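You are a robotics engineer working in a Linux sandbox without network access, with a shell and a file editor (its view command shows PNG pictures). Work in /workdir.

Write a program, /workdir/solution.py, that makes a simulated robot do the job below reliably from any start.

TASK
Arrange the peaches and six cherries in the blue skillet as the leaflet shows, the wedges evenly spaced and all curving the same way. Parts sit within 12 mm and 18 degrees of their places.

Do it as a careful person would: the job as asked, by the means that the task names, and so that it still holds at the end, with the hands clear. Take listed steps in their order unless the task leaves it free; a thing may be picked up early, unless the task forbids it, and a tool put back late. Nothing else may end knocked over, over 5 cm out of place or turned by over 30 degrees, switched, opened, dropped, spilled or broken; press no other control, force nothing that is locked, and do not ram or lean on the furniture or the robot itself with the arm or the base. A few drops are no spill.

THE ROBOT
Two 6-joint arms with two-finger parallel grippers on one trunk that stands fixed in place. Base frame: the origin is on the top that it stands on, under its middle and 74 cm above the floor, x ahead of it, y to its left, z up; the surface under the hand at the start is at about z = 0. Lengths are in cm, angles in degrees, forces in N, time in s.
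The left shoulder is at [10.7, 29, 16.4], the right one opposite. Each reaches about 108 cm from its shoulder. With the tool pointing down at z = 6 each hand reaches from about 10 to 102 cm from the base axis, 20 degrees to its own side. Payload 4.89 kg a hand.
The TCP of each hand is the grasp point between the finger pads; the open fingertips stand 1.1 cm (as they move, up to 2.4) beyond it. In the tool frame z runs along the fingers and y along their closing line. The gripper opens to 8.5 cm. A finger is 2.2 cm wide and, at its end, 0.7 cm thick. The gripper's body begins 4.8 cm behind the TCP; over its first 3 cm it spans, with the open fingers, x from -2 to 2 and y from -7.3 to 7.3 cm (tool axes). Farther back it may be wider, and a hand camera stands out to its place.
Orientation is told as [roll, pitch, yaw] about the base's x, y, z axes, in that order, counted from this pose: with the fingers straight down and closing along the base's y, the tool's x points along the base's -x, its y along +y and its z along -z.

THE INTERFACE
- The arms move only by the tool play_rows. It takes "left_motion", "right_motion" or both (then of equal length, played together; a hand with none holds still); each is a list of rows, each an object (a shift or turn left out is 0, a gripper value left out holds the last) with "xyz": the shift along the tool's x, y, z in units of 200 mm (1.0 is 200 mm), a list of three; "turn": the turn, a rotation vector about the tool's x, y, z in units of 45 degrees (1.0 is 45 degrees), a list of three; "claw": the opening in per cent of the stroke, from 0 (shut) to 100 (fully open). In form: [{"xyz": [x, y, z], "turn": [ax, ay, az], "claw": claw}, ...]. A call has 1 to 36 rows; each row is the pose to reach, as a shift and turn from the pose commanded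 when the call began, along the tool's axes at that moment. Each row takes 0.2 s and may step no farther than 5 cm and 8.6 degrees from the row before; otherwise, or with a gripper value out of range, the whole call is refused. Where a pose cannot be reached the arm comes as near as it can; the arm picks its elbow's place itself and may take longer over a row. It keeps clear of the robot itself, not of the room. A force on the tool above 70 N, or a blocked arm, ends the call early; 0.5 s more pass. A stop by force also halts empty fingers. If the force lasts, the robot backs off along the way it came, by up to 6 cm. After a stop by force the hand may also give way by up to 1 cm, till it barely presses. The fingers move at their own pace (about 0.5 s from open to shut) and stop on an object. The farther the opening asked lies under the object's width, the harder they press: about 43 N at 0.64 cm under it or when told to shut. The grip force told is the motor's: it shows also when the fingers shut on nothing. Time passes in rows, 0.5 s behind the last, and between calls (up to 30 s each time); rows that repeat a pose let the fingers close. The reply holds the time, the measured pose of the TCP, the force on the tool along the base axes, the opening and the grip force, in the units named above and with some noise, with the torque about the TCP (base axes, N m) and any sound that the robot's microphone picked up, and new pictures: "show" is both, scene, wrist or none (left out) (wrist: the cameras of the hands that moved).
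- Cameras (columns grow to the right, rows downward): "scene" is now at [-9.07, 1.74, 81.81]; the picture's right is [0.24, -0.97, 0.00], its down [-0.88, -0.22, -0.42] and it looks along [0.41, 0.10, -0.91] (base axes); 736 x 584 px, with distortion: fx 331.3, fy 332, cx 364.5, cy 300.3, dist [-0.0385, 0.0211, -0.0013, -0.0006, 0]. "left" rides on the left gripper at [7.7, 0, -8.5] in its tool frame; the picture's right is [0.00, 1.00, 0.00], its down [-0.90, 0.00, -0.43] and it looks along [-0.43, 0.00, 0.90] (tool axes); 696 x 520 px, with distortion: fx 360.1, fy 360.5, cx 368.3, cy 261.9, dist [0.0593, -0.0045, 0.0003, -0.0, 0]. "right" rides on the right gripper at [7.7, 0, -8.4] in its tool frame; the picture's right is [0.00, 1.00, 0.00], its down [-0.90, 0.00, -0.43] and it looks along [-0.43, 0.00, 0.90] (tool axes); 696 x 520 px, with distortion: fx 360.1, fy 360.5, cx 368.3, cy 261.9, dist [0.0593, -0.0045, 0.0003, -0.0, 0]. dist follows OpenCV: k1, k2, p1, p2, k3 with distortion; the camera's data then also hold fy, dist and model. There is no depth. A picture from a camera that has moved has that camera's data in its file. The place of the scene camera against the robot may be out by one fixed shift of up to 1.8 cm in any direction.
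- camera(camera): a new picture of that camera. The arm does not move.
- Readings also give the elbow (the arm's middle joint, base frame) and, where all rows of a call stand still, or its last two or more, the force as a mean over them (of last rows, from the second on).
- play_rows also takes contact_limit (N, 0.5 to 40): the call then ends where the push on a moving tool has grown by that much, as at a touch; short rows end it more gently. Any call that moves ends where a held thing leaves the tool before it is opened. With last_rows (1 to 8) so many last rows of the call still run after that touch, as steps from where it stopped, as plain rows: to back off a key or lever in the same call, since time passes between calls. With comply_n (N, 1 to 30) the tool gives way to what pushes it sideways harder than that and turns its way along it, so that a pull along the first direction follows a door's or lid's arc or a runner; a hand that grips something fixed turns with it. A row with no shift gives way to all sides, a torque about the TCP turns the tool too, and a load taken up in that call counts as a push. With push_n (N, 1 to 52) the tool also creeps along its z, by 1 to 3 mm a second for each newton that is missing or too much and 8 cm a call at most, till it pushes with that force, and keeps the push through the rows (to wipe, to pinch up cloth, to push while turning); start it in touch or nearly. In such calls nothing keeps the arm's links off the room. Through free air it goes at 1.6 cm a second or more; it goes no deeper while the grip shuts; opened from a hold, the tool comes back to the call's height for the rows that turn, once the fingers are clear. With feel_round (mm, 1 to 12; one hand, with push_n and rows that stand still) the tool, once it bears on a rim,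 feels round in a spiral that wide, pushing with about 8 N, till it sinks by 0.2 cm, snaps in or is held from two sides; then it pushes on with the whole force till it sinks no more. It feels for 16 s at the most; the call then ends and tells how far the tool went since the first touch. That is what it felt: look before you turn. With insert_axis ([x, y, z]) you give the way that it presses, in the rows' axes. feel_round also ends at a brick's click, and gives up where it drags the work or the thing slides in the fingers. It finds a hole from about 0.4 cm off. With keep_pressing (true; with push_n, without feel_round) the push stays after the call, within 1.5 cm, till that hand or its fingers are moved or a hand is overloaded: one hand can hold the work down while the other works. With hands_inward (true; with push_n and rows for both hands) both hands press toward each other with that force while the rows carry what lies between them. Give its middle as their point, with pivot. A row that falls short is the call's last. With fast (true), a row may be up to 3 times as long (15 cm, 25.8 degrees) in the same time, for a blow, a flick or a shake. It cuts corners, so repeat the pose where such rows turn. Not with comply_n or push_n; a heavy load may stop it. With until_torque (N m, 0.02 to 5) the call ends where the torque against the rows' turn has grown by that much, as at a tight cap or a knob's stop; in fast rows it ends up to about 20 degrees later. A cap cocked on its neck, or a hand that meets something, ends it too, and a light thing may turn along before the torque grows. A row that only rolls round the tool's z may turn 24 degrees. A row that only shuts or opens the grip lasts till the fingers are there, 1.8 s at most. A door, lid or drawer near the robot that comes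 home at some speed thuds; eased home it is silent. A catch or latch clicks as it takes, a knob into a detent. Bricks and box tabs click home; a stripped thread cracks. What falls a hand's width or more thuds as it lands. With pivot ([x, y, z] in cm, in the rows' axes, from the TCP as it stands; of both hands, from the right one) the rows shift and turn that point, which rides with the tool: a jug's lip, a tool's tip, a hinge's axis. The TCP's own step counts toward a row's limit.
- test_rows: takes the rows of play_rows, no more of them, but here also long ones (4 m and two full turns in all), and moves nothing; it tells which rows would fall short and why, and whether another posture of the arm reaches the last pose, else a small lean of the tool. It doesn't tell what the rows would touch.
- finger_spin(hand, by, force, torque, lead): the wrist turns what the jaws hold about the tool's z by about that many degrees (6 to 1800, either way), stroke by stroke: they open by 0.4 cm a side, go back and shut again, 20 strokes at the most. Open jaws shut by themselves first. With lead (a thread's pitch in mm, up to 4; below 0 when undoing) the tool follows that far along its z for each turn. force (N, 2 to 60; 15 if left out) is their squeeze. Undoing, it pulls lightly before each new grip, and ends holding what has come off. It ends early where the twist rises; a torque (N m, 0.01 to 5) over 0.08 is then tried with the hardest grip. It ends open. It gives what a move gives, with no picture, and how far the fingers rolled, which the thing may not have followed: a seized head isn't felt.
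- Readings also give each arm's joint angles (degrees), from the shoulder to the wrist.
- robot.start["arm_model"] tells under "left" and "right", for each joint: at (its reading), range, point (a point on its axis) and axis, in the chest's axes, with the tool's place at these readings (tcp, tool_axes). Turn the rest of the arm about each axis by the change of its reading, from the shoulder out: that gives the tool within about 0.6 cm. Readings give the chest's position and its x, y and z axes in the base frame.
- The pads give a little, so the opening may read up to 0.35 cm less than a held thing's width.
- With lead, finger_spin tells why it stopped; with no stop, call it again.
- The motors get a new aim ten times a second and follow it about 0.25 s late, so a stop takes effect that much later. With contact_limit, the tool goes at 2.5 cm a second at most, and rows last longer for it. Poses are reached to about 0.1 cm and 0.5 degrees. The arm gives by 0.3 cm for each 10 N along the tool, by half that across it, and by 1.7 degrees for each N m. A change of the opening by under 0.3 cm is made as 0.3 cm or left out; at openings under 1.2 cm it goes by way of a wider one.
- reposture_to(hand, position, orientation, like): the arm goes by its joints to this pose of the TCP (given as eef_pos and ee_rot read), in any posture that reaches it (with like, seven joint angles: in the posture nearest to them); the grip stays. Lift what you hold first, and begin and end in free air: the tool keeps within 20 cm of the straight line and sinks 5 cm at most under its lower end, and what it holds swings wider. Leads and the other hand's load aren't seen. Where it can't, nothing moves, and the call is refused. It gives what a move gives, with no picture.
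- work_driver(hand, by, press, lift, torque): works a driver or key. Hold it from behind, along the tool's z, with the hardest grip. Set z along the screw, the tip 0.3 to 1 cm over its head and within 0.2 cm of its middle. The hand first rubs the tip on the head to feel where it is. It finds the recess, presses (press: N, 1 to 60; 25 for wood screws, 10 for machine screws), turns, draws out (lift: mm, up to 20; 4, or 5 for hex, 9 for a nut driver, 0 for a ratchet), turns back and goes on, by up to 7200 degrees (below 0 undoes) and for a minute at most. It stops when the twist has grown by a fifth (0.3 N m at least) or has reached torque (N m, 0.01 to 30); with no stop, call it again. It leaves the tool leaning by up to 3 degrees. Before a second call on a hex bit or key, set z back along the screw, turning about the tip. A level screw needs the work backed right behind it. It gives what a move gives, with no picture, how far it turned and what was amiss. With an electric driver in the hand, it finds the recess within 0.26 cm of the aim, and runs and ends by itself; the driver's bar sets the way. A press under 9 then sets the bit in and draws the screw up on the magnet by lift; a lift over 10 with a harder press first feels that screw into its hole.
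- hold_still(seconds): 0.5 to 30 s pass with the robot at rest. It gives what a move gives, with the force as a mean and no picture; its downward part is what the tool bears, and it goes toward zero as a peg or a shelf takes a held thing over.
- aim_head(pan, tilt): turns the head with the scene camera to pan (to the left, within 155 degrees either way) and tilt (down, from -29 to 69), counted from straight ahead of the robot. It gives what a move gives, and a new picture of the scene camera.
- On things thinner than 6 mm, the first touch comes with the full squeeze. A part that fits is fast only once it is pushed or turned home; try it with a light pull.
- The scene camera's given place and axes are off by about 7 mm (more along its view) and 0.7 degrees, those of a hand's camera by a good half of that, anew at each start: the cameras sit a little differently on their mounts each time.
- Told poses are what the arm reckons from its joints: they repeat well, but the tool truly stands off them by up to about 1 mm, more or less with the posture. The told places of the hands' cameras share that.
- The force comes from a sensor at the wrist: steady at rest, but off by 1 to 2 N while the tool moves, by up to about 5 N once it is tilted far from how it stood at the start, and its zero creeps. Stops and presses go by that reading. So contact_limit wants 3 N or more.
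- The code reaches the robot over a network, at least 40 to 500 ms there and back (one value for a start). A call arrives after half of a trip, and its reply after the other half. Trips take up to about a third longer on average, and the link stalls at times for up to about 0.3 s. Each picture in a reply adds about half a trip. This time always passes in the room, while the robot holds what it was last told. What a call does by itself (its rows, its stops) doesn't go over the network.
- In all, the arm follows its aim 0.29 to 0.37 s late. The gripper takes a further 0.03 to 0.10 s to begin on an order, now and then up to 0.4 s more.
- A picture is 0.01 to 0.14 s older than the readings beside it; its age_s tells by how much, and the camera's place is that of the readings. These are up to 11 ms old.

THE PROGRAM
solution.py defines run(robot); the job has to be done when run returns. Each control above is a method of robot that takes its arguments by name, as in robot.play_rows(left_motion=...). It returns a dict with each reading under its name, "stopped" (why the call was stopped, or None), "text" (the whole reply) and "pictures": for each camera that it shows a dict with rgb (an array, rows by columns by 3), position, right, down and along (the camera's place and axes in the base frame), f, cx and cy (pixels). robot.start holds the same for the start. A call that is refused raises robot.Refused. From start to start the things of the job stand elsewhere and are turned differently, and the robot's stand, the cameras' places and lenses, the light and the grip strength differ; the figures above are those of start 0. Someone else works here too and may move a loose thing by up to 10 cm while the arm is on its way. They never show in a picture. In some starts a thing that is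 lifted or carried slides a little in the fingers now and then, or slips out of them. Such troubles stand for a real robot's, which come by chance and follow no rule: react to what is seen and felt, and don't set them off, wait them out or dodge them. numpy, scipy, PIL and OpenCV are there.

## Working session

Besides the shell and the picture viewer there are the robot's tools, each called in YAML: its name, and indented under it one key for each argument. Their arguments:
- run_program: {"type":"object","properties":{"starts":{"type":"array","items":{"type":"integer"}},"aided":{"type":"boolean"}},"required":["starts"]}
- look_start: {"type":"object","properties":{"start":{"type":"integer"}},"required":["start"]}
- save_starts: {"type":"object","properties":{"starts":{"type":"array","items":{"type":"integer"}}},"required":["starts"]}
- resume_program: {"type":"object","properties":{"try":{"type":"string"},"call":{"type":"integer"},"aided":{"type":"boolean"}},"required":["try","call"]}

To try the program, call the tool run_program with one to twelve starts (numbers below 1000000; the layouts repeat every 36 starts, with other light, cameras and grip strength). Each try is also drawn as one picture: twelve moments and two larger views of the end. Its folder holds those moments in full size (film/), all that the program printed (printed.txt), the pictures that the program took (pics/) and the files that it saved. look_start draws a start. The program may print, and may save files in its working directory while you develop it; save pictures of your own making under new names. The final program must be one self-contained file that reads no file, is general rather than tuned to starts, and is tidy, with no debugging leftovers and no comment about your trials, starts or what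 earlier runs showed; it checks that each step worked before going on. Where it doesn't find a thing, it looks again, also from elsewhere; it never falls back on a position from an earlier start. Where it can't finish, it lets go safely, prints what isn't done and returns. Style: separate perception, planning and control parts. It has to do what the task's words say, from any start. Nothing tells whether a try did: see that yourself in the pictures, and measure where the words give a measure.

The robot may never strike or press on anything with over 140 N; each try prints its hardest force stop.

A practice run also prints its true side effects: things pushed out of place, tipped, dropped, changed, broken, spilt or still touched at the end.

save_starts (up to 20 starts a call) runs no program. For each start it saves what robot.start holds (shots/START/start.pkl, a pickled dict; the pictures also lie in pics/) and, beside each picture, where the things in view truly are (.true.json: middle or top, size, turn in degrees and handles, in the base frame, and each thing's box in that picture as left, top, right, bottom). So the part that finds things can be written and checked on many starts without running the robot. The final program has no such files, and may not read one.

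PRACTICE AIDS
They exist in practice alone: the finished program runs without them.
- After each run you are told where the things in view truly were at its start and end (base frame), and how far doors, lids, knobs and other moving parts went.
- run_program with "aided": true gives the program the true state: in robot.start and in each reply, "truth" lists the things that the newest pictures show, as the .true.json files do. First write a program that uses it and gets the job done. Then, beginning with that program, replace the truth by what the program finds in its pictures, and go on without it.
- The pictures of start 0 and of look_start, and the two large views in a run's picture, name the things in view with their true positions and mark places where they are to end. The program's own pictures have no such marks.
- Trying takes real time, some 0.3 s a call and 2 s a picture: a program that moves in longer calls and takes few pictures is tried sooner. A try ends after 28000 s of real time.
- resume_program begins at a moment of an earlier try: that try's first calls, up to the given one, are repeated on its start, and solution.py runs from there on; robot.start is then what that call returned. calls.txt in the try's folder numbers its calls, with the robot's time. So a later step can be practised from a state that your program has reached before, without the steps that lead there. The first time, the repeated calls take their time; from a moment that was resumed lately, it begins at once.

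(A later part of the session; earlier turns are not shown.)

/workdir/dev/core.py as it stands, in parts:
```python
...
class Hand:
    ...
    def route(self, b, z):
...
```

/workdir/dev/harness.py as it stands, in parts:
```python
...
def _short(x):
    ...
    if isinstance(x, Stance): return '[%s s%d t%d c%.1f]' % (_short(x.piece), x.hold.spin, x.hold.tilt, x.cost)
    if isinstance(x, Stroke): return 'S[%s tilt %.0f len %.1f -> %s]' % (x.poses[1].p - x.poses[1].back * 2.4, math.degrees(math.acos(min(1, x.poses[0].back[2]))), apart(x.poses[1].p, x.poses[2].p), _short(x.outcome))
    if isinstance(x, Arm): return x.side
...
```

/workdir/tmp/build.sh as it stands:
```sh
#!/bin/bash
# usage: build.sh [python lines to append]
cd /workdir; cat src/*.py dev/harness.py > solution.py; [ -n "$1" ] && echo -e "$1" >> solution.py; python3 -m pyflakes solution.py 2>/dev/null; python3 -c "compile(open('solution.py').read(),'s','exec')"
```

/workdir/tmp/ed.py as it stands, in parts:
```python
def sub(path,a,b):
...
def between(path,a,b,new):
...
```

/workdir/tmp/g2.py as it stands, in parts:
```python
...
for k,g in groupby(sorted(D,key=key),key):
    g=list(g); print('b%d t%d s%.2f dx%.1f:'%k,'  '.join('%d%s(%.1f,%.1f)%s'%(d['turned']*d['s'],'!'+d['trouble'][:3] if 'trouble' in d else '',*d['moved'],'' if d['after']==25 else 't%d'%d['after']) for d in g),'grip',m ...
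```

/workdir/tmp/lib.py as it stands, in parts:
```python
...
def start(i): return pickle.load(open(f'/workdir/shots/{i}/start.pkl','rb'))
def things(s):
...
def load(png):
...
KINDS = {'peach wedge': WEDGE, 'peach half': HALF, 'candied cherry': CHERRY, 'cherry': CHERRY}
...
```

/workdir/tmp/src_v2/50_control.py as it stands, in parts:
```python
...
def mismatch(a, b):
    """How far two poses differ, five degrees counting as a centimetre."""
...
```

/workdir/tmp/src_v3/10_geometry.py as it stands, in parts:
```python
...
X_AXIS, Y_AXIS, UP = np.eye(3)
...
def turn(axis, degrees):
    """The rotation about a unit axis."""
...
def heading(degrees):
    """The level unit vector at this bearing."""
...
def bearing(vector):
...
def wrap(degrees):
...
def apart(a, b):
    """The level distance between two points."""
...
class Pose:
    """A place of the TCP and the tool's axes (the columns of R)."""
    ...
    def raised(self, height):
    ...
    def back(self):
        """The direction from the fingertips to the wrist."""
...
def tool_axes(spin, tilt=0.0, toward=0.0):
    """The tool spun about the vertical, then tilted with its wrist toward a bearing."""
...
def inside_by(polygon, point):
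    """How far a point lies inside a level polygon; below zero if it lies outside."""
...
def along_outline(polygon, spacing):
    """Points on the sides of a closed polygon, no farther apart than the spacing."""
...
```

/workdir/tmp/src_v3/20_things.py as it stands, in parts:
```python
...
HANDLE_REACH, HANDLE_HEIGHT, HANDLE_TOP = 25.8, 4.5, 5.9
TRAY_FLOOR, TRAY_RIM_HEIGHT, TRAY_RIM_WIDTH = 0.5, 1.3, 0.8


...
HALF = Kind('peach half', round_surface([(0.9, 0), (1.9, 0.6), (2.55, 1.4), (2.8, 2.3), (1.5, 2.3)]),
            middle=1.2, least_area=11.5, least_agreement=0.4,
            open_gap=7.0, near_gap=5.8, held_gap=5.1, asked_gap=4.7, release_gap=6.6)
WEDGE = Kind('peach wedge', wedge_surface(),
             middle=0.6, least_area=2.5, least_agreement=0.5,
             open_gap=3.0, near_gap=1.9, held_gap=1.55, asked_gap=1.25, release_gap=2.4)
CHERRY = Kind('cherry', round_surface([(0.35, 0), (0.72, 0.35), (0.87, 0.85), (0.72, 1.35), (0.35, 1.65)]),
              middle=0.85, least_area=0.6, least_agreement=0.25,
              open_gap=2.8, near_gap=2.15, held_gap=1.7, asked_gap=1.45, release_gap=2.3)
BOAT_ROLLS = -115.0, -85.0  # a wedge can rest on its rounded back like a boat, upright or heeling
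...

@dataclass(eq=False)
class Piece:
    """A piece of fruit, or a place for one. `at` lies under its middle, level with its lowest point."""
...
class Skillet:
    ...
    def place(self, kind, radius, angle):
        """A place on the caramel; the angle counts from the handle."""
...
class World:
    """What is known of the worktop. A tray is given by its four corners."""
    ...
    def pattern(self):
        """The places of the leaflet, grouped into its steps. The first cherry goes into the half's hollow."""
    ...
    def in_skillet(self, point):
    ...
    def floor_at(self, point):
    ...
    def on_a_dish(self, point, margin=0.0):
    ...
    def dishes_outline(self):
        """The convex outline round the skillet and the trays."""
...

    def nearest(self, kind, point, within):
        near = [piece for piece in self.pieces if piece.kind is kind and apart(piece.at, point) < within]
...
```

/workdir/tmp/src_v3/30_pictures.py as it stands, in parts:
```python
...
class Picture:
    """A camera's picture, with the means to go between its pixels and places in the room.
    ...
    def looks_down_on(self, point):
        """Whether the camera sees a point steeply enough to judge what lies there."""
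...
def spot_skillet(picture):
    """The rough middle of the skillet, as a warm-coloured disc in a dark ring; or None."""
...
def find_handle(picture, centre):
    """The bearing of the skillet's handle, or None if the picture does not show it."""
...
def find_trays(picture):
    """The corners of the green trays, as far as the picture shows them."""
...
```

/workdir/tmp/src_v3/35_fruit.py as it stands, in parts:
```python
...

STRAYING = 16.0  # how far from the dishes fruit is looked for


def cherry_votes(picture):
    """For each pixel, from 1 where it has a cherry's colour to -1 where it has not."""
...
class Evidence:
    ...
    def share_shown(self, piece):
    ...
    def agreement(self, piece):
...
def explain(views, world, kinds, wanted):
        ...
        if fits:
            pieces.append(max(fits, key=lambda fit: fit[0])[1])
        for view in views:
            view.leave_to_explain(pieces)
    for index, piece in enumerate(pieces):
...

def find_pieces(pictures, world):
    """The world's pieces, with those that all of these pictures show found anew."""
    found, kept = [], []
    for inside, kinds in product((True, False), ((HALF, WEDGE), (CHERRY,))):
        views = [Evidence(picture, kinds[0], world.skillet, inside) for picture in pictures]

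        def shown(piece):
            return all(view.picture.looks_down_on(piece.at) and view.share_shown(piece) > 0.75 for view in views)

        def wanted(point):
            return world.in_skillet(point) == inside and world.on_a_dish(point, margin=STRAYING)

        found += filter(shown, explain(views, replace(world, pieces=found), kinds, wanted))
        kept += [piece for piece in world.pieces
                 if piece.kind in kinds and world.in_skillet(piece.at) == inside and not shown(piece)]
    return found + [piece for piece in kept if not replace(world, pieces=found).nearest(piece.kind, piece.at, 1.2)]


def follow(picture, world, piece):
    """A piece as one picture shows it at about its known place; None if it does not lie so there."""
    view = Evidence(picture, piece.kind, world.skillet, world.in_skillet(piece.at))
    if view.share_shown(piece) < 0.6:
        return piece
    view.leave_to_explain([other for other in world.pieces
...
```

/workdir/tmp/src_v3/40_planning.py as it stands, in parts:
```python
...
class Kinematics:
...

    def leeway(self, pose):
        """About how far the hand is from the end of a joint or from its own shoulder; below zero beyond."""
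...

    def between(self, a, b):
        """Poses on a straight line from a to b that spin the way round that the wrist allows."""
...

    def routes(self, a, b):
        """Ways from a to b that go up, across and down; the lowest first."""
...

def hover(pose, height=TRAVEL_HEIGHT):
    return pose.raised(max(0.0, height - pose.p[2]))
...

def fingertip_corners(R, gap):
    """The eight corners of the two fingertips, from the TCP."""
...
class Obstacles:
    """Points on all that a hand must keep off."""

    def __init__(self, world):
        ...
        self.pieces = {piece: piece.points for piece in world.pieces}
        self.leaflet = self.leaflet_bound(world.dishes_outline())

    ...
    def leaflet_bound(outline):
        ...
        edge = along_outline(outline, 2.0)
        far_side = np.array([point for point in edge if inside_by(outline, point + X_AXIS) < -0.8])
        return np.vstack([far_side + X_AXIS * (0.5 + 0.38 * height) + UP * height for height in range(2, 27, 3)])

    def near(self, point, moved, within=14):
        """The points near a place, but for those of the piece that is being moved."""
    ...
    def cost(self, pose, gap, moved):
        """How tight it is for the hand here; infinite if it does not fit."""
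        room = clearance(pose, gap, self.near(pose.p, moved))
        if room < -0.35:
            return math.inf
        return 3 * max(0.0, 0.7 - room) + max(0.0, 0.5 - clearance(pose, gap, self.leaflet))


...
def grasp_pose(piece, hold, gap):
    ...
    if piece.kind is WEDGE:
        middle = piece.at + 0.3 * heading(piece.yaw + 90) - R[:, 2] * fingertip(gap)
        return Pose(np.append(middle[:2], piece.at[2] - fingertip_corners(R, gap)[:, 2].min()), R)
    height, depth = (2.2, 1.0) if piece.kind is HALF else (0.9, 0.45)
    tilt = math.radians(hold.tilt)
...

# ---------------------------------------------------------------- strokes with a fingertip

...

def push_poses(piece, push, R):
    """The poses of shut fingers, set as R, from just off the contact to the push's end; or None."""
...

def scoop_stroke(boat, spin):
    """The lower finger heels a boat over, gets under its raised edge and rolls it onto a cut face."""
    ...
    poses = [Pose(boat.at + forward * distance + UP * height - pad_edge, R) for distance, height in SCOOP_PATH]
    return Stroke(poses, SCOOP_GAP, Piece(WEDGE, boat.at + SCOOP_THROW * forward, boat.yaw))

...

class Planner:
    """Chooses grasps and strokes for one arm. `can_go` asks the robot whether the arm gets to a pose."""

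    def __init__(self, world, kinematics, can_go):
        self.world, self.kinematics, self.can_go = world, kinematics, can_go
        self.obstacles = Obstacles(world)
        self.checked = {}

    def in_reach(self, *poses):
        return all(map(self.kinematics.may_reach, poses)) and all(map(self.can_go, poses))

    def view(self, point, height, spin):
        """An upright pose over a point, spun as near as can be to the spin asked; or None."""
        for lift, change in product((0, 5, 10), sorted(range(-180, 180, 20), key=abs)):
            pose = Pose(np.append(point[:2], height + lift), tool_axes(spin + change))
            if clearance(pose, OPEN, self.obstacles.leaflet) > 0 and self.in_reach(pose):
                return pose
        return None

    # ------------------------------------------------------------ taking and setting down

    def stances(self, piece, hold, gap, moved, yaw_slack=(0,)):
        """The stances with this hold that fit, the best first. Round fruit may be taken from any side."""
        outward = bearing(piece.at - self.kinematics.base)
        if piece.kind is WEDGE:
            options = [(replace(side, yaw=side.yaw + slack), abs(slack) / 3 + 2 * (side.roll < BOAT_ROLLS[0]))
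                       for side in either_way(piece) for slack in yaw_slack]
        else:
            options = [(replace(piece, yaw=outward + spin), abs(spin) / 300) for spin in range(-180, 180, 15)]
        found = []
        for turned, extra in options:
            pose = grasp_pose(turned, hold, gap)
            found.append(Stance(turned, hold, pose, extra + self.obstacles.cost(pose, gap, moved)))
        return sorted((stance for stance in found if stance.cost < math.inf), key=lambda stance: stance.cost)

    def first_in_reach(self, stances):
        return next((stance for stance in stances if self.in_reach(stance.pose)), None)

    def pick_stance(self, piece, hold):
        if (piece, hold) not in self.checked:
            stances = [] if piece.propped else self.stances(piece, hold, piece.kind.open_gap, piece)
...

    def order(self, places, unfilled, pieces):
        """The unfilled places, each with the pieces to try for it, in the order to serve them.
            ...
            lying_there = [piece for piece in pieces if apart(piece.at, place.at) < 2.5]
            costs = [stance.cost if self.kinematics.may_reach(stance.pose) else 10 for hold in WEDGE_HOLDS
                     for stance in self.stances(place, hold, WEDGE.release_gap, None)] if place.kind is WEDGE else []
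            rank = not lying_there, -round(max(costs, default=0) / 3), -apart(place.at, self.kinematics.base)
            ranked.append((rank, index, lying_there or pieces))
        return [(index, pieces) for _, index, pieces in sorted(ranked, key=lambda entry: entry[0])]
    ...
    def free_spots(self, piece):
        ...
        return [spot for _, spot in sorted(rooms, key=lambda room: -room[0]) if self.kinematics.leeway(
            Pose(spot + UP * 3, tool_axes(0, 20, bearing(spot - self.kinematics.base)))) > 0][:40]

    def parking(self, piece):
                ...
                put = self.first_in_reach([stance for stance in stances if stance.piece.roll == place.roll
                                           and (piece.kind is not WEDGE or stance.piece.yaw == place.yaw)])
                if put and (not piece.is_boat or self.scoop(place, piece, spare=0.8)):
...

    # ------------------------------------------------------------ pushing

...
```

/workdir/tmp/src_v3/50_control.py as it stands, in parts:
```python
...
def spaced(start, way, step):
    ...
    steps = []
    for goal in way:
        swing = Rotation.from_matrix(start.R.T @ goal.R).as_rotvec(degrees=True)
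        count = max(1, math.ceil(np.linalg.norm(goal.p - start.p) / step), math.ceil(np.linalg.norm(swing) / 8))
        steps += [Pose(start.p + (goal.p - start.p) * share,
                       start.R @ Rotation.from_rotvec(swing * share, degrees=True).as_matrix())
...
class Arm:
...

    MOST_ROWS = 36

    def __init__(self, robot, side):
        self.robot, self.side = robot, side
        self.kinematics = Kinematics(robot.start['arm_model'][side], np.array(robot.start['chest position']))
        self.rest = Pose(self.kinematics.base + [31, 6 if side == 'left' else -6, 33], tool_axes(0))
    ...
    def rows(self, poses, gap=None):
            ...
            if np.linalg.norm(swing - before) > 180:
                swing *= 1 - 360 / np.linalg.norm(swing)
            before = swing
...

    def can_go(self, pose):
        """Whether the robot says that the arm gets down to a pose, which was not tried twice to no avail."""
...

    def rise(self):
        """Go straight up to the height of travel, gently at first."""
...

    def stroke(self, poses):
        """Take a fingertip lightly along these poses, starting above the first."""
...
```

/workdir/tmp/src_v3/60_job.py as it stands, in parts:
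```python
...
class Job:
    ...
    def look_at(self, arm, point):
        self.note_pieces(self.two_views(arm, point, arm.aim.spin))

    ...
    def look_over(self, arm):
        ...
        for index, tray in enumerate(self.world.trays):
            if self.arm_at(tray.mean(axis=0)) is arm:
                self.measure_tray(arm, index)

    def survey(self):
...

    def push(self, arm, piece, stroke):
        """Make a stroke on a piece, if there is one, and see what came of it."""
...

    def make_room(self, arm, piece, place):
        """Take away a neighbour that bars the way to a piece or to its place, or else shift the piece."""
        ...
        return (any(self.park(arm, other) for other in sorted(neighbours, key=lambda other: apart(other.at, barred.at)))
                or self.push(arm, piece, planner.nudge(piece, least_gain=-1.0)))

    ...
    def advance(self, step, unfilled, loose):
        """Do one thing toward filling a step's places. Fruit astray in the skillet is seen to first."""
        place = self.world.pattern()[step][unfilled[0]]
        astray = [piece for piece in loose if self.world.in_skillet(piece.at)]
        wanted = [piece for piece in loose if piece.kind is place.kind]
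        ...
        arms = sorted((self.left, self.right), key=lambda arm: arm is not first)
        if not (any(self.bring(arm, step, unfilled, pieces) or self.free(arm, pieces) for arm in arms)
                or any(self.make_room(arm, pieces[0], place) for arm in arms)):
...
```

```bash
cd /workdir && cat > tmp/ed1.py <<'E'
exec(open('/workdir/tmp/ed.py').read())
# ---------------- things
sub('20_things.py','''    def nearest(self, kind, point, within):''','''    def far_side(self):
        """Points on that part of the dishes' outline which faces away from the robot, toward the leaflet."""
        outline = self.dishes_outline()
        return np.array([point for point in along_outline(outline, 2.0) if inside_by(outline, point + X_AXIS) < -0.6])

    def may_hold_fruit(self, point):
        """Whether fruit may have strayed here: near the dishes, but not behind them, where the leaflet shows fruit."""
        abreast = min(self.far_side(), key=lambda edge: abs(edge[1] - point[1]))
        return self.on_a_dish(point) or self.on_a_dish(point, STRAYING) and point[0] < abreast[0] + 1

    def nearest(self, kind, point, within):''')
sub('20_things.py','''TRAY_FLOOR, TRAY_RIM_HEIGHT, TRAY_RIM_WIDTH = 0.5, 1.3, 0.8
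''','''TRAY_FLOOR, TRAY_RIM_HEIGHT = 0.5, 1.3
STRAYING = 12.0  # how far from the dishes fruit is looked for
''')
# ---------------- fruit
sub('35_fruit.py','''STRAYING = 16.0  # how far from the dishes fruit is looked for


''','')
sub('35_fruit.py','''            pieces.append(max(fits, key=lambda fit: fit[0])[1])
''','''            pieces.append(max(fits, key=lambda fit: fit[0])[1])
            kinds = (WEDGE,) if pieces[-1].kind is HALF else kinds
''')
between('35_fruit.py','def find_pieces','def follow','''def find_pieces(pictures, world):
    """The world's pieces, with those that all of these pictures show found anew. There is but one half."""
    found, kept = [], []
    for inside, kinds in product((True, False), ((HALF, WEDGE), (CHERRY,))):
        views = [Evidence(picture, kinds[0], world.skillet, inside) for picture in pictures]

        def shown(piece):
            return all(view.picture.looks_down_on(piece.at) and view.share_shown(piece) > 0.75 for view in views)

        def believable(piece):
            return shown(piece) and (world.on_a_dish(piece.at) or min(view.agreement(piece) for view in views) > 0.4)

        def wanted(point):
            return world.in_skillet(point) == inside and world.may_hold_fruit(point)

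        sought = [kind for kind in kinds if kind is not HALF or all(piece.kind is not HALF for piece in found + kept)]
        found += filter(believable, explain(views, replace(world, pieces=found), sought, wanted))
        kept += [piece for piece in world.pieces
                 if piece.kind in kinds and world.in_skillet(piece.at) == inside and not shown(piece)]
    return found + [piece for piece in kept if not replace(world, pieces=found).nearest(piece.kind, piece.at, 1.2)]


''')
E
python3 tmp/ed1.py; cat > tmp/lay.py <<'E'
exec(open('/workdir/tmp/lib.py').read())
LEAF=pickle.load(open('/workdir/tmp/leaflets.pkl','rb'))
def make(s):
    S=start(s); pic=Picture(S['pictures']['scene']); T=things(s)
    c=spot_skillet(pic); h=find_handle(pic,c) or -42
    P=[Piece(KINDS[t['name']],np.array(t['centre'])-UP*{WEDGE:.6,HALF:1.2,CHERRY:.8}[KINDS[t['name']]],t['yaw']) for t in T if t['name'] in KINDS]
    xy=np.float32([p.at[:2] for p in P if p.kind is WEDGE]); (cx,cy),(a,b),ang=cv2.minAreaRect(xy)
    if a<b: a,b,ang=b,a,ang+90
    tray=np.column_stack([cv2.boxPoints(((cx,cy),(29.8,20.9),ang)),np.zeros(4)])
    others=[t for t in find_trays(pic) if t.mean(axis=0)[1]<c[1]]
    return S,World(Skillet(c,h),[tray]+others,P)
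E
python3 - <<'E'
exec(open('/workdir/tmp/lay.py').read())
for s in range(36):
    S,W=make(s); x=LEAF[s]; n=heading(x[2]+90); e=heading(x[2]); foot=np.array([x[0],x[1],0])-n*9.65
    F=W.far_side(); near=np.abs((F-foot)@e)<23
    print(s,'%.1f'%((foot-F[near])@n).min(),len(W.trays),end=' | ')
E
```

```text
0 4.4 2 | 1 2.5 2 | 2 3.1 2 | 3 2.5 2 | 4 3.5 2 | 5 5.1 2 | 6 3.2 2 | 7 2.1 2 | 8 -1.9 2 | 9 2.2 2 | 10 -0.0 2 | 11 2.1 2 | 12 2.2 2 | 13 2.6 2 | 14 3.8 2 | 15 4.0 2 | 16 0.6 2 | 17 0.5 2 | 18 2.5 2 | 19 2.1 2 | 20 0.7 2 | 21 2.3 2 | 22 3.7 2 | 23 -0.3 2 | 24 2.0 2 | 25 0.8 2 | 26 3.7 2 | 27 0.7 2 | 28 2.9 2 | 29 1.5 2 | 30 5.5 2 | 31 4.8 2 | 32 2.5 2 | 33 1.5 2 | 34 0.7 2 | 35 0.9 2 | 
```

```bash
cd /workdir && cat > tmp/ed2.py <<'E'
exec(open('/workdir/tmp/ed.py').read())
sub('20_things.py','point + X_AXIS) < -0.6','point + X_AXIS) < -0.8')
P='40_planning.py'
between(P,'    def leeway(self, pose):','    def between(self','''    def leeway(self, pose, gap=WEDGE.open_gap):
        """About how far the hand is from the end of a joint or from its own shoulder; below zero beyond."""
        joints = self.solve(pose)
        if joints is None:
            return -10.0
        to_ends = np.minimum(joints - self.limits[:, 0], self.limits[:, 1] - joints).min()
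        column, shoulder = self.forward(joints)[1][:2]
        housing = np.vstack([np.linspace(column, column + 1.1 * (shoulder - column), 4), self.base + UP * 7])
        return min(to_ends / 2, clearance(pose, gap, housing) - 8.0)

    def leeway_down_to(self, pose):
        return min(self.leeway(pose), self.leeway(hover(pose)))

    def outward(self, point):
        return bearing(point - self.base)

    def eased(self, pose, gap=WEDGE.open_gap):
        """The pose, shifted away from the arm's base if that gives the hand the leeway that it lacks."""
        shifted = (pose.shifted(distance * heading(self.outward(pose.p))) for distance in range(0, 15, 3))
        return next((other for other in shifted if self.leeway(other, gap) > 1), pose)

''')
between(P,'    def routes(self, a, b):','def hover(','''    def route(self, a, b, height):
        """A way from a to b that goes up, across at a height, and down. It keeps off the arm's shoulder."""
        across = [hover(a, height), *self.between(hover(a, height), hover(b, height))]
        return [hover(a), *map(self.eased, [hover(a), *across, hover(b)]), hover(b), b]


''')
sub(P,'''def fingertip_corners(R, gap):''','''def standing(point, R, gap):
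    """The pose in which the fingertips stand on either side of a point, the lowest corner level with it."""
    middle = point - R[:, 2] * fingertip(gap)
    return Pose(np.append(middle[:2], point[2] - fingertip_corners(R, gap)[:, 2].min()), R)


def fingertip_corners(R, gap):''')
sub(P,'''        middle = piece.at + 0.3 * heading(piece.yaw + 90) - R[:, 2] * fingertip(gap)
        return Pose(np.append(middle[:2], piece.at[2] - fingertip_corners(R, gap)[:, 2].min()), R)
''','''        return standing(piece.at + 0.3 * heading(piece.yaw + 90), R, gap)
''')
between(P,'        self.leaflet = self.leaflet_bound','    def near(self, point','''        far_side = world.far_side()
        self.leaflet = np.vstack([far_side + X_AXIS * (0.5 + 0.38 * height) + UP * height for height in range(2, 27, 3)])

''')
sub(P,'''    """Points on all that a hand must keep off."""''','''    """Points on all that a hand must keep off. The leaflet is taken to lean back from right behind the dishes."""''')
sub(P,'''        room = clearance(pose, gap, self.near(pose.p, moved))
        if room < -0.35:
            return math.inf
        return 3 * max(0.0, 0.7 - room) + max(0.0, 0.5 - clearance(pose, gap, self.leaflet))
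''','''        room, room_behind = clearance(pose, gap, self.near(pose.p, moved)), clearance(pose, gap, self.leaflet)
        if min(room, room_behind) < -0.35:
            return math.inf
        return 3 * max(0.0, 0.7 - room) + max(0.0, 1 - room_behind)
''')
between(P,'# ---------------------------------------------------------------- strokes with a fingertip','@dataclass(eq=False)\nclass Push','''# ---------------------------------------------------------------- strokes with the fingertips

SWIVEL_TILT, SWIVEL_LAG, SWIVEL_STEP = 18, 28, 42
SLIDING_RADIUS = 2.6  # the larger, the less a pushed wedge turns
SCOOP_GAP, SCOOP_TILT, SCOOP_THROW = 5.0, 30, 3.7
SCOOP_PATH = [(-2.0, 1.45), (0.8, 1.45), (-0.7, 1.45), (-0.7, 0.1), (0.9, 0.1), (1.5, 0.5), (2.2, 1.1), (3.0, 1.4)]


@dataclass(eq=False)
class Stroke:
    """The poses that take the fingertips against a piece, and how the piece should lie afterwards.

    The jaws are wider by `slack` on their way down and up.
    """
    poses: list
    gap: float
    outcome: Piece
    slack: float = 0.0
    cost: float = 0.0

    @property
    def key_poses(self):
        return self.poses[0], self.poses[len(self.poses) // 2], self.poses[-1]


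''')
between(P,'def push_poses(','def scoop_stroke','''def push_stroke(piece, push, R):
    """A push with shut fingers that are set as R; None if not their tips would meet the piece."""
    corners = fingertip_corners(R, SHUT)
    ahead = corners @ push.inward
    leading, lowest = corners[ahead > ahead.max() - 0.2].mean(axis=0), corners[:, 2].min()
    touch = Pose(push.contact + UP * (piece.at[2] + 0.15) - [*leading[:2], lowest], R)
    end = touch.shifted(push.shift)
    if leading[2] - lowest > 0.6 or clearance(touch, SHUT, piece.points) < -0.1 \\
            or clearance(end, SHUT, push.outcome.points) < -0.4:
        return None
    unseen = push.inward @ R[:, 0] < -0.5
    return Stroke([touch.shifted(-0.7 * push.inward), touch, end, end.shifted(-0.5 * push.inward)], SHUT, push.outcome,
                  cost=10 * (1 + R[2, 2]) + 0.7 * unseen)


def swivel_stroke(wedge, angle, lean, spin):
    """The jaws stand loosely round a wedge and turn it where it lies; it lags behind them.

    The hand leans toward the horn that moves away from the wedge's back, or by `lean` more toward the back.
    """
    sense, roll = np.sign(angle), SWIVEL_TILT * math.sin(math.radians(lean))
    gap, middle = 2.7 - 0.029 * roll, [0.4 * sense, 0.1 + 0.008 * roll, 0.15]
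    poses = [standing(wedge.at + turn(UP, yaw) @ middle, tool_axes(yaw + spin, SWIVEL_TILT, yaw + 90 + sense * (90 - lean)), gap)
             for yaw in wedge.yaw + np.linspace(0, angle + sense * SWIVEL_LAG, 11)]
    return Stroke(poses, gap, replace(wedge, yaw=wedge.yaw + angle), slack=1.0)


''')
sub(P,'''    return Stroke(poses, SCOOP_GAP, Piece(WEDGE, boat.at + SCOOP_THROW * forward, boat.yaw))''',
'''    return Stroke(poses, SCOOP_GAP, Piece(WEDGE, boat.at + SCOOP_THROW * forward, boat.yaw), cost=boat.roll < BOAT_ROLLS[0])''')
between(P,'class Planner:','    def order(self','''class Planner:
    """Chooses grasps and strokes for one arm. `can_go` asks the robot whether the arm gets through some poses."""

    def __init__(self, world, kinematics, can_go):
        self.world, self.kinematics, self.can_go = world, kinematics, can_go
        self.obstacles = Obstacles(world)
        self.wedge_holds = WEDGE_HOLDS
        self.checked = {}

    def in_reach(self, poses, leeway=-0.7):
        return all(self.kinematics.leeway_down_to(pose) > leeway for pose in poses) and self.can_go(poses)

    def view(self, point, height, spin):
        """An upright pose about over a point, spun as near as can be to the spin asked; or None."""
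        for lift, change in product((0, 5, 10), sorted(range(-180, 180, 20), key=abs)):
            pose = self.kinematics.eased(Pose(np.append(point[:2], height + lift), tool_axes(spin + change)), OPEN)
            if clearance(pose, OPEN, self.obstacles.leaflet) > 0 and self.in_reach([pose], leeway=1):
                return pose
        return None

    # ------------------------------------------------------------ taking and setting down

    def stances(self, piece, hold, gap, moved, yaw_slack=(0,)):
        """The stances with this hold that fit, the best first. Round fruit may be taken from any side."""
        if piece.kind is WEDGE:
            options = [(replace(side, yaw=side.yaw + slack), abs(slack) / 3 + 2 * (side.roll < BOAT_ROLLS[0]))
                       for side in either_way(piece) for slack in yaw_slack]
        else:
            outward = self.kinematics.outward(piece.at)
            options = [(replace(piece, yaw=outward + spin), abs(spin) / 300) for spin in range(-180, 180, 15)]
        found = []
        for turned, extra in options:
            pose = grasp_pose(turned, hold, gap)
            found.append(Stance(turned, hold, pose, extra + self.obstacles.cost(pose, gap, moved)))
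        return sorted((stance for stance in found if stance.cost < math.inf), key=lambda stance: stance.cost)

    def first_in_reach(self, stances, leeway=-0.7):
        """The first stance that the arm gets to with a little to spare, both downward and toward its base."""
        def margins(pose):
            return [pose, pose.raised(-0.7), pose.shifted(-0.5 * heading(self.kinematics.outward(pose.p)))]

        return next((stance for stance in stances if self.in_reach(margins(stance.pose), leeway)), None)

    def pick_stance(self, piece, hold):
        if (piece, hold) not in self.checked:
            stances = [] if piece.propped else self.stances(piece, hold, piece.kind.open_gap, piece)
            self.checked[piece, hold] = self.first_in_reach(stances, leeway=0.0)
        return self.checked[piece, hold]

    def place_stance(self, place, hold, moved):
        if self.obstacles.room_for(place, moved) < -0.1:
            return None
        return self.first_in_reach(self.stances(place, hold, place.kind.release_gap, moved, (0, -3, 3, -6, 6)))

    def aim_at(self, places):
        """Count only on those holds of a wedge with which one of these places can be served."""
        self.wedge_holds = [hold for hold in WEDGE_HOLDS if any(
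            place.kind is WEDGE and self.place_stance(place, hold, None) for place in places)] or WEDGE_HOLDS

''')
sub(P,'''            costs = [stance.cost if self.kinematics.may_reach(stance.pose) else 10 for hold in WEDGE_HOLDS
                     for stance in self.stances(place, hold, WEDGE.release_gap, None)] if place.kind is WEDGE else []
            rank = not lying_there, -round(max(costs, default=0) / 3), -apart(place.at, self.kinematics.base)
''','''            holds = sum(self.kinematics.leeway_down_to(stance.pose) > 0 for hold in WEDGE_HOLDS if place.kind is WEDGE
                        for stance in self.stances(place, hold, WEDGE.release_gap, None))
            rank = not lying_there, holds, -apart(place.at, self.kinematics.base)
''')
sub(P,"Pose(spot + UP * 3, tool_axes(0, 20, bearing(spot - self.kinematics.base)))","Pose(spot + UP * 3, tool_axes(0, 20, self.kinematics.outward(spot)))")
sub(P,'''                                           and (piece.kind is not WEDGE or stance.piece.yaw == place.yaw)])''','''                                           and (piece.kind is not WEDGE or stance.piece.yaw == place.yaw)], leeway=0.5)''')
between(P,'    # ------------------------------------------------------------ pushing',None,'''    # ------------------------------------------------------------ turning and pushing

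    def shortfall(self, piece, moved):
        """How much the best grasp of a piece lacks in reach and in room, were the piece to lie flat."""
        flat = Piece(piece.kind, np.append(piece.at[:2], self.world.floor_at(piece.at)), piece.yaw)
        if piece.kind is WEDGE:
            grasps = [(replace(flat, yaw=side.yaw), hold) for side in either_way(piece) for hold in self.wedge_holds]
        else:
            outward = self.kinematics.outward(piece.at)
            grasps = [(replace(flat, yaw=outward + spin), ROUND_HOLDS[2]) for spin in range(-90, 90, 30)]
        near, gap, lacks = self.obstacles.near(piece.at, moved), piece.kind.open_gap, []
        for turned, hold in grasps:
            pose = grasp_pose(turned, hold, gap)
            room = min(clearance(pose, gap, near), clearance(pose, gap, self.obstacles.leaflet))
            lacks.append(2 * max(0.0, 0.4 - room) + max(0.0, 1.5 - self.kinematics.leeway_down_to(pose)))
        crowding = max(0.0, 1.5 - self.obstacles.room_for(flat, moved))
        return min(lacks) + crowding * (0.3 if piece.lies_flat else 1.5)

    def easiest(self, strokes, moved):
        """Of these strokes, the one with the most room and leeway that the arm can make; or None."""
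        costs = {}
        for stroke in filter(None, strokes):
            gaps = [stroke.gap + stroke.slack] + [stroke.gap] * len(stroke.poses)
            cost = stroke.cost + max(self.obstacles.cost(pose, gap, moved) for pose, gap in zip(stroke.poses, gaps))
            if cost < 4.5 and (leeway := min(map(self.kinematics.leeway, stroke.key_poses))) > 0:
                costs[stroke] = cost + max(0.0, 1.5 - leeway)
        return next((stroke for stroke in sorted(costs, key=costs.get)[:6] if self.in_reach(stroke.key_poses, 0.0)), None)

    def scoop(self, boat, moved, spare=-0.3):
        """The stroke that lays a boat flat, if there is room for it; or None."""
        strokes = []
        for side, spin in product(either_way(boat), (0, 180)):
            stroke = scoop_stroke(side, spin)
            halfway = replace(side, at=(side.at + stroke.outcome.at) / 2)
            if min(self.obstacles.room_for(piece, moved) for piece in (halfway, stroke.outcome)) > spare:
                strokes.append(replace(stroke, cost=stroke.cost + min(1.5, self.shortfall(stroke.outcome, moved))))
        return self.easiest(strokes, moved)

    def swivel(self, wedge, least_gain):
        """A stroke that turns a wedge toward where it is better to be taken, by so much; or None."""
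        enough = self.shortfall(wedge, wedge) - least_gain
        snug = min(-0.3, self.obstacles.room_for(wedge, wedge) - 0.1)
        costs = {}
        for sense in (-1, 1):
            for angle in range(20 * sense, 190 * sense, 10 * sense):
                turned = replace(wedge, yaw=wedge.yaw + angle)
                if self.obstacles.room_for(turned, wedge) < snug:
                    break
                if (shortfall := self.shortfall(turned, wedge)) < enough:
                    step = angle / math.ceil(abs(angle) / SWIVEL_STEP)
                    costs[step] = min(costs.get(step, math.inf), shortfall + abs(angle) / 60)
        strokes = (self.easiest([swivel_stroke(wedge, step, lean, spin) for lean in (0, 30, 60, 90) for spin in (0, 180)], wedge)
                   for step in sorted(costs, key=costs.get))
        return next(filter(None, strokes), None)

    def nudge(self, piece, least_gain):
        """The push that does most to make a piece fit to be taken, if it gains so much; or None."""
        enough = self.shortfall(piece, piece) - least_gain
        snug = min(0.1, self.obstacles.room_for(piece, piece) - 0.1)
        costs = {}
        for (contact, inward), slant in product(contacts(piece), (-30, 0, 30) if piece.kind is WEDGE else (0,)):
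            for push in ever_longer_pushes(piece, contact, inward, slant):
                if self.obstacles.room_for(push.outcome, piece) < snug:
                    break
                if (shortfall := self.shortfall(push.outcome, piece)) < enough:
                    costs[push] = shortfall + 0.04 * np.linalg.norm(push.shift)
        outward = self.kinematics.outward(piece.at)
        leans = [(0, outward)] + [(tilt, outward + toward) for tilt in (18, 35) for toward in range(0, 360, 45)]
        strokes = (self.easiest([push_stroke(piece, push, tool_axes(bearing(push.inward) + spin, *lean))
                                 for lean in leans for spin in range(0, 360, 45)], piece)
                   for push in sorted(costs, key=costs.get))
        return next(filter(None, strokes), None)
''')
C='50_control.py'
sub(C,"                swing *= 1 - 360 / np.linalg.norm(swing)","                swing -= 360 * swing / max(np.linalg.norm(swing), 1e-9)")
between(C,'    def can_go(self','    def rise(self','''    def can_go(self, poses):
        """Whether the robot says that the arm gets down to and through these poses, not yet tried twice in vain."""
        if sum(mismatch(poses[0], other) < 0.8 for other in self.tried) > 1:
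            return False
        *across, above, _ = self.kinematics.route(self.aim, poses[0], self.HEIGHTS[-1])
        return max(self.short_rows([*across, above, poses[0].raised(4), *poses]), default=0) <= len(across)

    def travel(self, pose, gap=None):
        """Go to a pose by the lowest way that is clear. The jaws narrow on setting out, but widen on arrival."""
        widen = gap is not None and gap > self.gap + 1.5
        for height in self.HEIGHTS:
            way = self.kinematics.route(self.aim, pose, height)
            if not self.short_rows(way):
                break
        self.move(way, None if widen else gap)
        if widen or mismatch(self.pose, pose) > 0.6:
            self.move([pose], gap)
        if mismatch(self.pose, pose) > 0.6:
            raise Trouble(f'the {self.side} arm fell short')

''')
sub(C,"    MOST_ROWS = 36\n","    MOST_ROWS = 36\n    HEIGHTS = TRAVEL_HEIGHT, 18, 26\n")
sub(C,'''    for goal in way:
        swing = Rotation''','''    for goal in way:
        if steps and mismatch(start, goal) < 0.01:
            continue
        swing = Rotation''')
between(C,'    def stroke(self, poses):',None,'''    def stroke(self, stroke):
        """Make a stroke lightly, starting above it. It is made higher if a fingertip comes down on a low edge."""
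        self.tried.append(stroke.poses[0])
        early = self.descend(stroke.poses[0].raised(0.2))
        if early > 1.0:
            raise Trouble('a fingertip met something on its way down')
        first, *rest = [pose.raised(early + 0.35 if early > 0.05 else 0) for pose in stroke.poses]
        self.move([first], stroke.gap)
        if not self.move(rest, step=0.4, contact=4):
            self.move(spaced(self.aim, [first], 0.5)[:1])
        if stroke.slack:
            self.move([self.aim.raised(0.35)], stroke.gap + stroke.slack)
        self.rise()
''')
J='60_job.py'
sub(J,'''        self.note_pieces(self.two_views(arm, point, arm.aim.spin))''','''        outward = arm.kinematics.outward(point)
        self.note_pieces(self.two_views(arm, point, outward + 180 * (abs(wrap(arm.aim.spin - outward)) > 90)))''')
sub(J,'''            if self.arm_at(tray.mean(axis=0)) is arm:
                self.measure_tray(arm, index)''','''            if self.arm_at(tray.mean(axis=0)) is arm:
                with suppress(NoView):
                    self.measure_tray(arm, index)''')
between(J,'    def push(self','    def make_room','''    def work_on(self, arm, piece, stroke):
        """Make a stroke on a piece, if there is one, and see what came of it."""
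        if stroke is None:
            return False
        arm.travel(hover(stroke.poses[0]), stroke.gap + stroke.slack)
        now = self.look_again(arm, piece)
        if fits(now, piece, AIMED):
            shift = now.at - piece.at
            arm.stroke(replace(stroke, poses=[pose.shifted(shift) for pose in stroke.poses]))
            self.world.pieces[self.world.pieces.index(now)] = stroke.outcome
            self.look_at(arm, stroke.outcome.at)
        return True

    def shift(self, arm, planner, piece, least_gain):
        """Turn or push a piece so that it is better to be taken, if that can be done."""
        stroke = planner.swivel(piece, least_gain) if piece.kind is WEDGE and piece.lies_flat else None
        return self.work_on(arm, piece, stroke or planner.nudge(piece, least_gain))

    def free(self, arm, pieces, places):
        """Do something for one of these pieces, none of which can be brought to one of the places as it lies."""
        planner = self.use(arm)
        planner.aim_at(places)
        for piece in sorted(pieces, key=lambda piece: planner.shortfall(piece, piece)):
            if (piece.is_boat and self.work_on(arm, piece, planner.scoop(piece, piece))
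                    or (piece.is_boat or self.world.in_skillet(piece.at)) and self.park(arm, piece)
                    or self.shift(arm, planner, piece, least_gain=0.3)):
                return True
        return False

''')
sub(J,"or self.push(arm, piece, planner.nudge(piece, least_gain=-1.0)))","or self.shift(arm, planner, piece, least_gain=-1.0))")
sub(J,'''        place = self.world.pattern()[step][unfilled[0]]
        astray''','''        place, *_ = places = [self.world.pattern()[step][index] for index in unfilled]
        astray''')
sub(J,"self.free(arm, pieces) for arm","self.free(arm, pieces, places) for arm")
sub('/workdir/dev/harness.py',"""'S[%s tilt %.0f len %.1f -> %s]' % (x.poses[1].p - x.poses[1].back * 2.4, math.degrees(math.acos(min(1, x.poses[0].back[2]))), apart(x.poses[1].p, x.poses[2].p), _short(x.outcome))""",
"""'%s[%s tilt %.0f gap %.1f len %.1f -> %s]' % ('swivel' if x.slack else 'scoop' if x.gap else 'push', x.poses[1].p - x.poses[1].back * 2.4, math.degrees(math.acos(min(1, x.poses[0].back[2]))), x.gap, apart(x.poses[1].p, x.poses[2].p), _short(x.outcome))""")
E
python3 tmp/ed2.py && tmp/build.sh && cat > tmp/n2.py <<'E'
exec(open('/workdir/tmp/lay.py').read())
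# offline walk through the whole job with the model as the oracle
for s in map(int,sys.argv[1:]):
    S,W=make(s); KL,KR=[Kinematics(S['arm_model'][a],np.array(S['chest position'])) for a in ('left','right')]
    t=time.time(); log=[]
    for step,places in enumerate(W.pattern()):
        places=W.pattern()[step]; kind=places[0].kind; K=KL if kind is WEDGE else KR
        ok=lambda ps: all(K.leeway_down_to(p)>0 for p in ps)
        loose=[p for p in W.pieces if p.kind is kind]; unfilled=list(range(len(places))); n=0
        while loose and unfilled and n<25:
            pl=Planner(W,K,ok); done=False
            for i,choice in pl.order(places,unfilled,loose):
                tr=pl.transfer(choice,places[i])
                if tr:
                    put=pl.place_stance(places[i],tr[1].hold,tr[0]); W.pieces.remove(tr[0]); loose.remove(tr[0]); W.pieces.append(put.piece); unfilled.remove(i); done=True
                    log.append({WEDGE:'w' if tr[1].hold.spin==0 else 'W',HALF:'h',CHERRY:'c'}[kind]+('' if put.cost+tr[1].cost<3 else '(%.1f,%.1f)'%(tr[1].cost,put.cost))); break
            if done: continue
            pl.aim_at([places[i] for i in unfilled])
            for p in sorted(loose,key=lambda p:pl.shortfall(p,p)):
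                st=(kind is WEDGE and pl.swivel(p,0.3)) or pl.nudge(p,0.3)
                if st:
                    log.append('%s%.0f'%('s' if st.slack else 'PUSH',st.outcome.yaw-p.yaw)); W.pieces[W.pieces.index(p)]=st.outcome; loose[loose.index(p)]=st.outcome; n+=1; break
            else: log.append('STUCK%s'%[(p.at[:2].round().tolist(),round(p.yaw)) for p in loose]+str(unfilled)); break
    print(s,*log,'%.0fs'%(time.time()-t),flush=True)
E
(python3 tmp/n2.py $(seq 0 17) > tmp/o1.txt 2>&1 &  python3 tmp/n2.py $(seq 18 35) > tmp/o2.txt 2>&1; wait); cat tmp/o1.txt tmp/o2.txt | cut -c1-250
```

```text
0 h w w w w w w w w w w c c c c c 2s
1 h w w w W w w w W w s-20 w c c c c(0.8,2.3) c 3s
2 h w w w w w s-30 w s-30 w s-40 w s-40 w c c c c c c 3s
3 h w w w w w w w w s-20 w s-20 w c c c c c 3s
4 h w w w w w w s-20 w s-20 w s-20 w s-30 w c c c c c 4s
5 h w w w w w s-20 w s-20 w s-30 w s-30 w c c c c c c 3s
6 h w w w w w W W w s-20 w s-20 w c c c c c 2s
7 h W(2.8,1.3) s-20 w s-20 w s-20 w s-30 w s-25 s-30 w s-40 w s-30 s-30 w PUSH-32 s-40 w c c c c c c 10s
8 h w w W w w w w W w s-20 w c c c c c 2s
9 h w w w w w w s-20 w s-40 w s-20 w s-20 w c c c c c 3s
10 h w w w w w s-20 w s-40 w s-40 w s-40 w s-40 w c c c c c 4s
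11 h w w w w w s-30 w s-30 w s-40 w s-40 w s-25 s-30 w c c c c c 5s
12 h w w w w w W w W s-20 w s-20 w c c c c c 3s
13 h w w w w w w w w w w c c c c c 2s
14 h w w w w w w s-20 w s-20 w s-30 w s-20 w c c c c c 4s
15 h w w W w w w w w w w c c c c c 2s
16 h w w w w w s-20 w s-20 w s-40 w s-30 w s-30 W c c c c c 4s
17 h w w w w w w w w s-20 w s-20 w c c c c c 4s
18 h w w w w w s-20 w s-30 w s-30 w s-30 w c c c(2.0,1.4) c c c 4s
19 h w w W W w w w s-20 w PUSH-29 w PUSH-29 s-20 w c c c c c 8s
20 h w w w w w w w w s-20 w s-20 w c c c c c 3s
21 h w s-20 w s-20 w s-20 w s-20 w s-40 w s-25 s-30 w s-30 s-30 w s-20 s-30 PUSH-13 w c c c c c c 9s
22 h w w w w w w s-20 w s-20 w s-30 w s-30 w c c c c c 3s
23 h w w W w w w w w s-40 w s-25 s-20 w c c c c c 3s
24 h w w w w w s-30 W s-30 w s-40 w s-25 s-30 w s-25 s-30 w c c c c c 4s
25 h w w w w w w s-20 w s-20 w s-30 w s-30 w c c c c c 4s
26 h w w w w w w w s-20 w s-25 w s-20 w c c c c c 3s
27 h w w w w w s-40 w s-20 w s-20 w s-30 w s-30 w c c c c c 4s
28 h w w w w w w w s-40 w s-40 w c c c c c c 4s
29 h w w w w w s-25 w s-40 w s-40 w s-25 s-20 w s-40 w c c c c(1.8,2.2) c 5s
30 h w s-20 w s-20 w s-20 w s-20 w s-25 s-30 w s-40 w s-30 s-30 w c c c c c c 6s
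31 h w w w w w W w W s-20 w s-20 w c c c c c 3s
32 h w w w w w w w w s-30 w s-30 w c c c c c 3s
33 h w s-20 w s-20 w s-40 w s-30 w s-40 w s-25 s-30 w s-25 s-30 w PUSH-32 s-40 w PUSH-10 s-35 s-30 w c c c c c 17s
34 h w s-20 w s-20 w s-40 w s-30 w s-40 w s-25 s-30 w s-25 s-30 w PUSH-32 s-40 w PUSH-10 s-35 s-30 w c c c c 17s
35 h w w w w w s-40 w s-25 s-20 w s-25 s-20 w s-25 s-20 w s-30 s-30 w c(2.3,1.4) c(2.8,1.6) c c c 7s
```

```bash
cd /workdir && python3 - <<'E'
exec(open('/workdir/tmp/lay.py').read())
for s in (19,33,7):
    S,W=make(s); K=Kinematics(S['arm_model']['left'],np.array(S['chest position']))
    P=sorted([p for p in W.pieces if p.kind is WEDGE],key=lambda p:apart(p.at,K.base))[:2]; W.pieces=P
    pl=Planner(W,K,lambda ps:True)
    for p in P:
        print(s,'%.1f'%apart(p.at,K.base),'%.0f'%wrap(p.yaw+90-K.outward(p.at)),'room',np.array([pl.obstacles.room_for(replace(p,yaw=p.yaw+a),p) for a in range(0,-130,-20)]),'short',np.array([pl.shortfall(replace(p,yaw=p.yaw+a),p) for a in range(0,-130,-20)]))
        for lean in (0,30,60):
            for spin in (0,180):
                st=swivel_stroke(p,-30,lean,spin)
                print('   ',lean,spin,np.array([K.leeway(q) for q in st.key_poses]),np.array([K.leeway(hover(q)) for q in st.key_poses]),np.array([pl.obstacles.cost(q,st.gap+1,p) for q in st.key_poses]))
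E
```

```text
19 15.7 87 room [2.49 1.9  1.51 0.85 1.08 1.53 2.09] short [7.68 4.25 1.71 0.2  0.13 0.   0.03]
    0 0 [-1.35 -1.15 -3.  ] [-0.61  0.74  0.42] [0. 0. 0.]
    0 180 [-0.2  -1.15 -3.  ] [1.31 0.74 0.42] [0. 0. 0.]
    30 0 [-1.85  0.01 -0.82] [-1.01  0.39  1.14] [0. 0. 0.]
    30 180 [-0.07  0.01 -0.82] [-0.68  0.39  1.14] [0. 0. 0.]
    60 0 [-2.76  0.07  0.22] [-3.5  -0.84  0.79] [0. 0. 0.]
    60 180 [-2.51  0.07  0.22] [-3.5  -0.84  0.79] [0. 0. 0.]
19 16.1 105 room [1.94 1.12 0.45 0.21 0.22 0.54 1.04] short [9.55 7.02 3.83 1.47 0.38 0.29 0.14]
    0 0 [-2.41 -0.37 -1.57] [-1.44  0.31  0.98] [0.63 0.7  0.  ]
    0 180 [ 0.12 -0.23 -1.57] [1.89 1.81 0.98] [0.63 0.7  0.  ]
    30 0 [-3.63 -0.16  0.04] [-2.3   0.41  1.09] [0. 0. 0.]
    30 180 [-0.38  0.28  0.04] [-0.98  0.41  1.09] [0. 0. 0.]
    60 0 [-4.87 -0.81  0.45] [-4.7  -1.8   0.36] [0. 0. 0.]
    60 180 [-3.99 -0.81  0.45] [-4.7  -1.8   0.36] [0. 0. 0.]
33 15.9 130 room [2.1  1.88 1.26 0.91 0.54 0.17 0.1 ] short [12.17 10.27  8.39  4.64  2.11  0.4   0.42]
    0 0 [-4.   -2.23 -0.47] [-2.55 -1.25  0.49] [1.11 0.58 0.  ]
    0 180 [-0.41  0.02 -0.47] [-0.31  1.6   1.48] [1.11 0.58 0.  ]
    30 0 [-6.94 -3.07  0.22] [-4.05 -1.87  0.48] [1.5  0.85 0.  ]
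    30 180 [-3.21 -0.27  0.22] [-2.32 -1.09  0.48] [1.5  0.85 0.  ]
    60 0 [-8.41 -4.68 -0.54] [-7.39 -4.65 -1.5 ] [1.73 1.3  0.42]
    60 180 [-7.94 -3.82 -0.54] [-7.39 -4.65 -1.5 ] [1.73 1.3  0.42]
33 19.9 146 room [2.53 1.94 1.77 2.   1.74 1.21 1.12] short [11.5  10.37  5.15  2.83  0.    0.09  0.11]
    0 0 [-1.13  1.1   2.  ] [-0.45  1.57  2.  ] [0. 0. 0.]
    0 180 [-0.88 -0.1   2.  ] [-0.88 -0.1   2.  ] [0. 0. 0.]
    30 0 [-4.81 -1.07  2.  ] [-3.37 -0.39  2.  ] [0. 0. 0.]
    30 180 [-2.54  1.09  2.  ] [-2.52  2.    2.  ] [0. 0. 0.]
    60 0 [-8.43 -4.27  0.9 ] [-5.52 -3.5   0.81] [0. 0. 0.]
    60 180 [-4.38 -0.9   1.14] [-3.71 -0.34  1.58] [0. 0. 0.]
7 17.6 131 room [2.43 1.87 1.72 1.   1.04 1.47 2.1 ] short [11.5   8.73  6.4   3.14  0.24  0.01  0.  ]
    0 0 [-2.49 -0.67  0.61] [-1.54 -0.01  1.83] [0. 0. 0.]
    0 180 [-2.44  1.03  0.61] [-2.44  2.    2.  ] [0. 0. 0.]
    30 0 [-5.08 -1.99  1.23] [-3.51 -1.11  2.  ] [0. 0. 0.]
    30 180 [-0.9   0.58  1.23] [-0.41  1.17  2.  ] [0. 0. 0.]
    60 0 [-8.73 -3.51  0.68] [-5.69 -3.05  0.04] [0. 0. 0.]
    60 180 [-6.34 -1.64  0.68] [-4.64 -2.4   0.04] [0. 0. 0.]
7 21.3 133 room [2.05 1.66 1.74 1.78 1.34 1.1  1.13] short [9.79 5.15 1.81 0.   0.05 0.12 0.11]
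    0 0 [1.61 2.   2.  ] [2. 2. 2.] [0. 0. 0.]
    0 180 [-3.74  2.    2.  ] [-3.75  2.    2.  ] [0. 0. 0.]
    30 0 [-1.65  1.47  2.  ] [-0.87  1.95  2.  ] [0. 0. 0.]
    30 180 [-0.4  2.   2. ] [-0.4  2.   2. ] [0. 0. 0.]
    60 0 [-5.67 -0.8   2.  ] [-4.3  -0.73  2.  ] [0. 0. 0.]
    60 180 [-1.48  0.81  2.  ] [-0.01  2.    2.  ] [0. 0. 0.]
```

```bash
cd /workdir && tmp/build.sh "MOST_TROUBLES=8"
```

```text
(no output)
```

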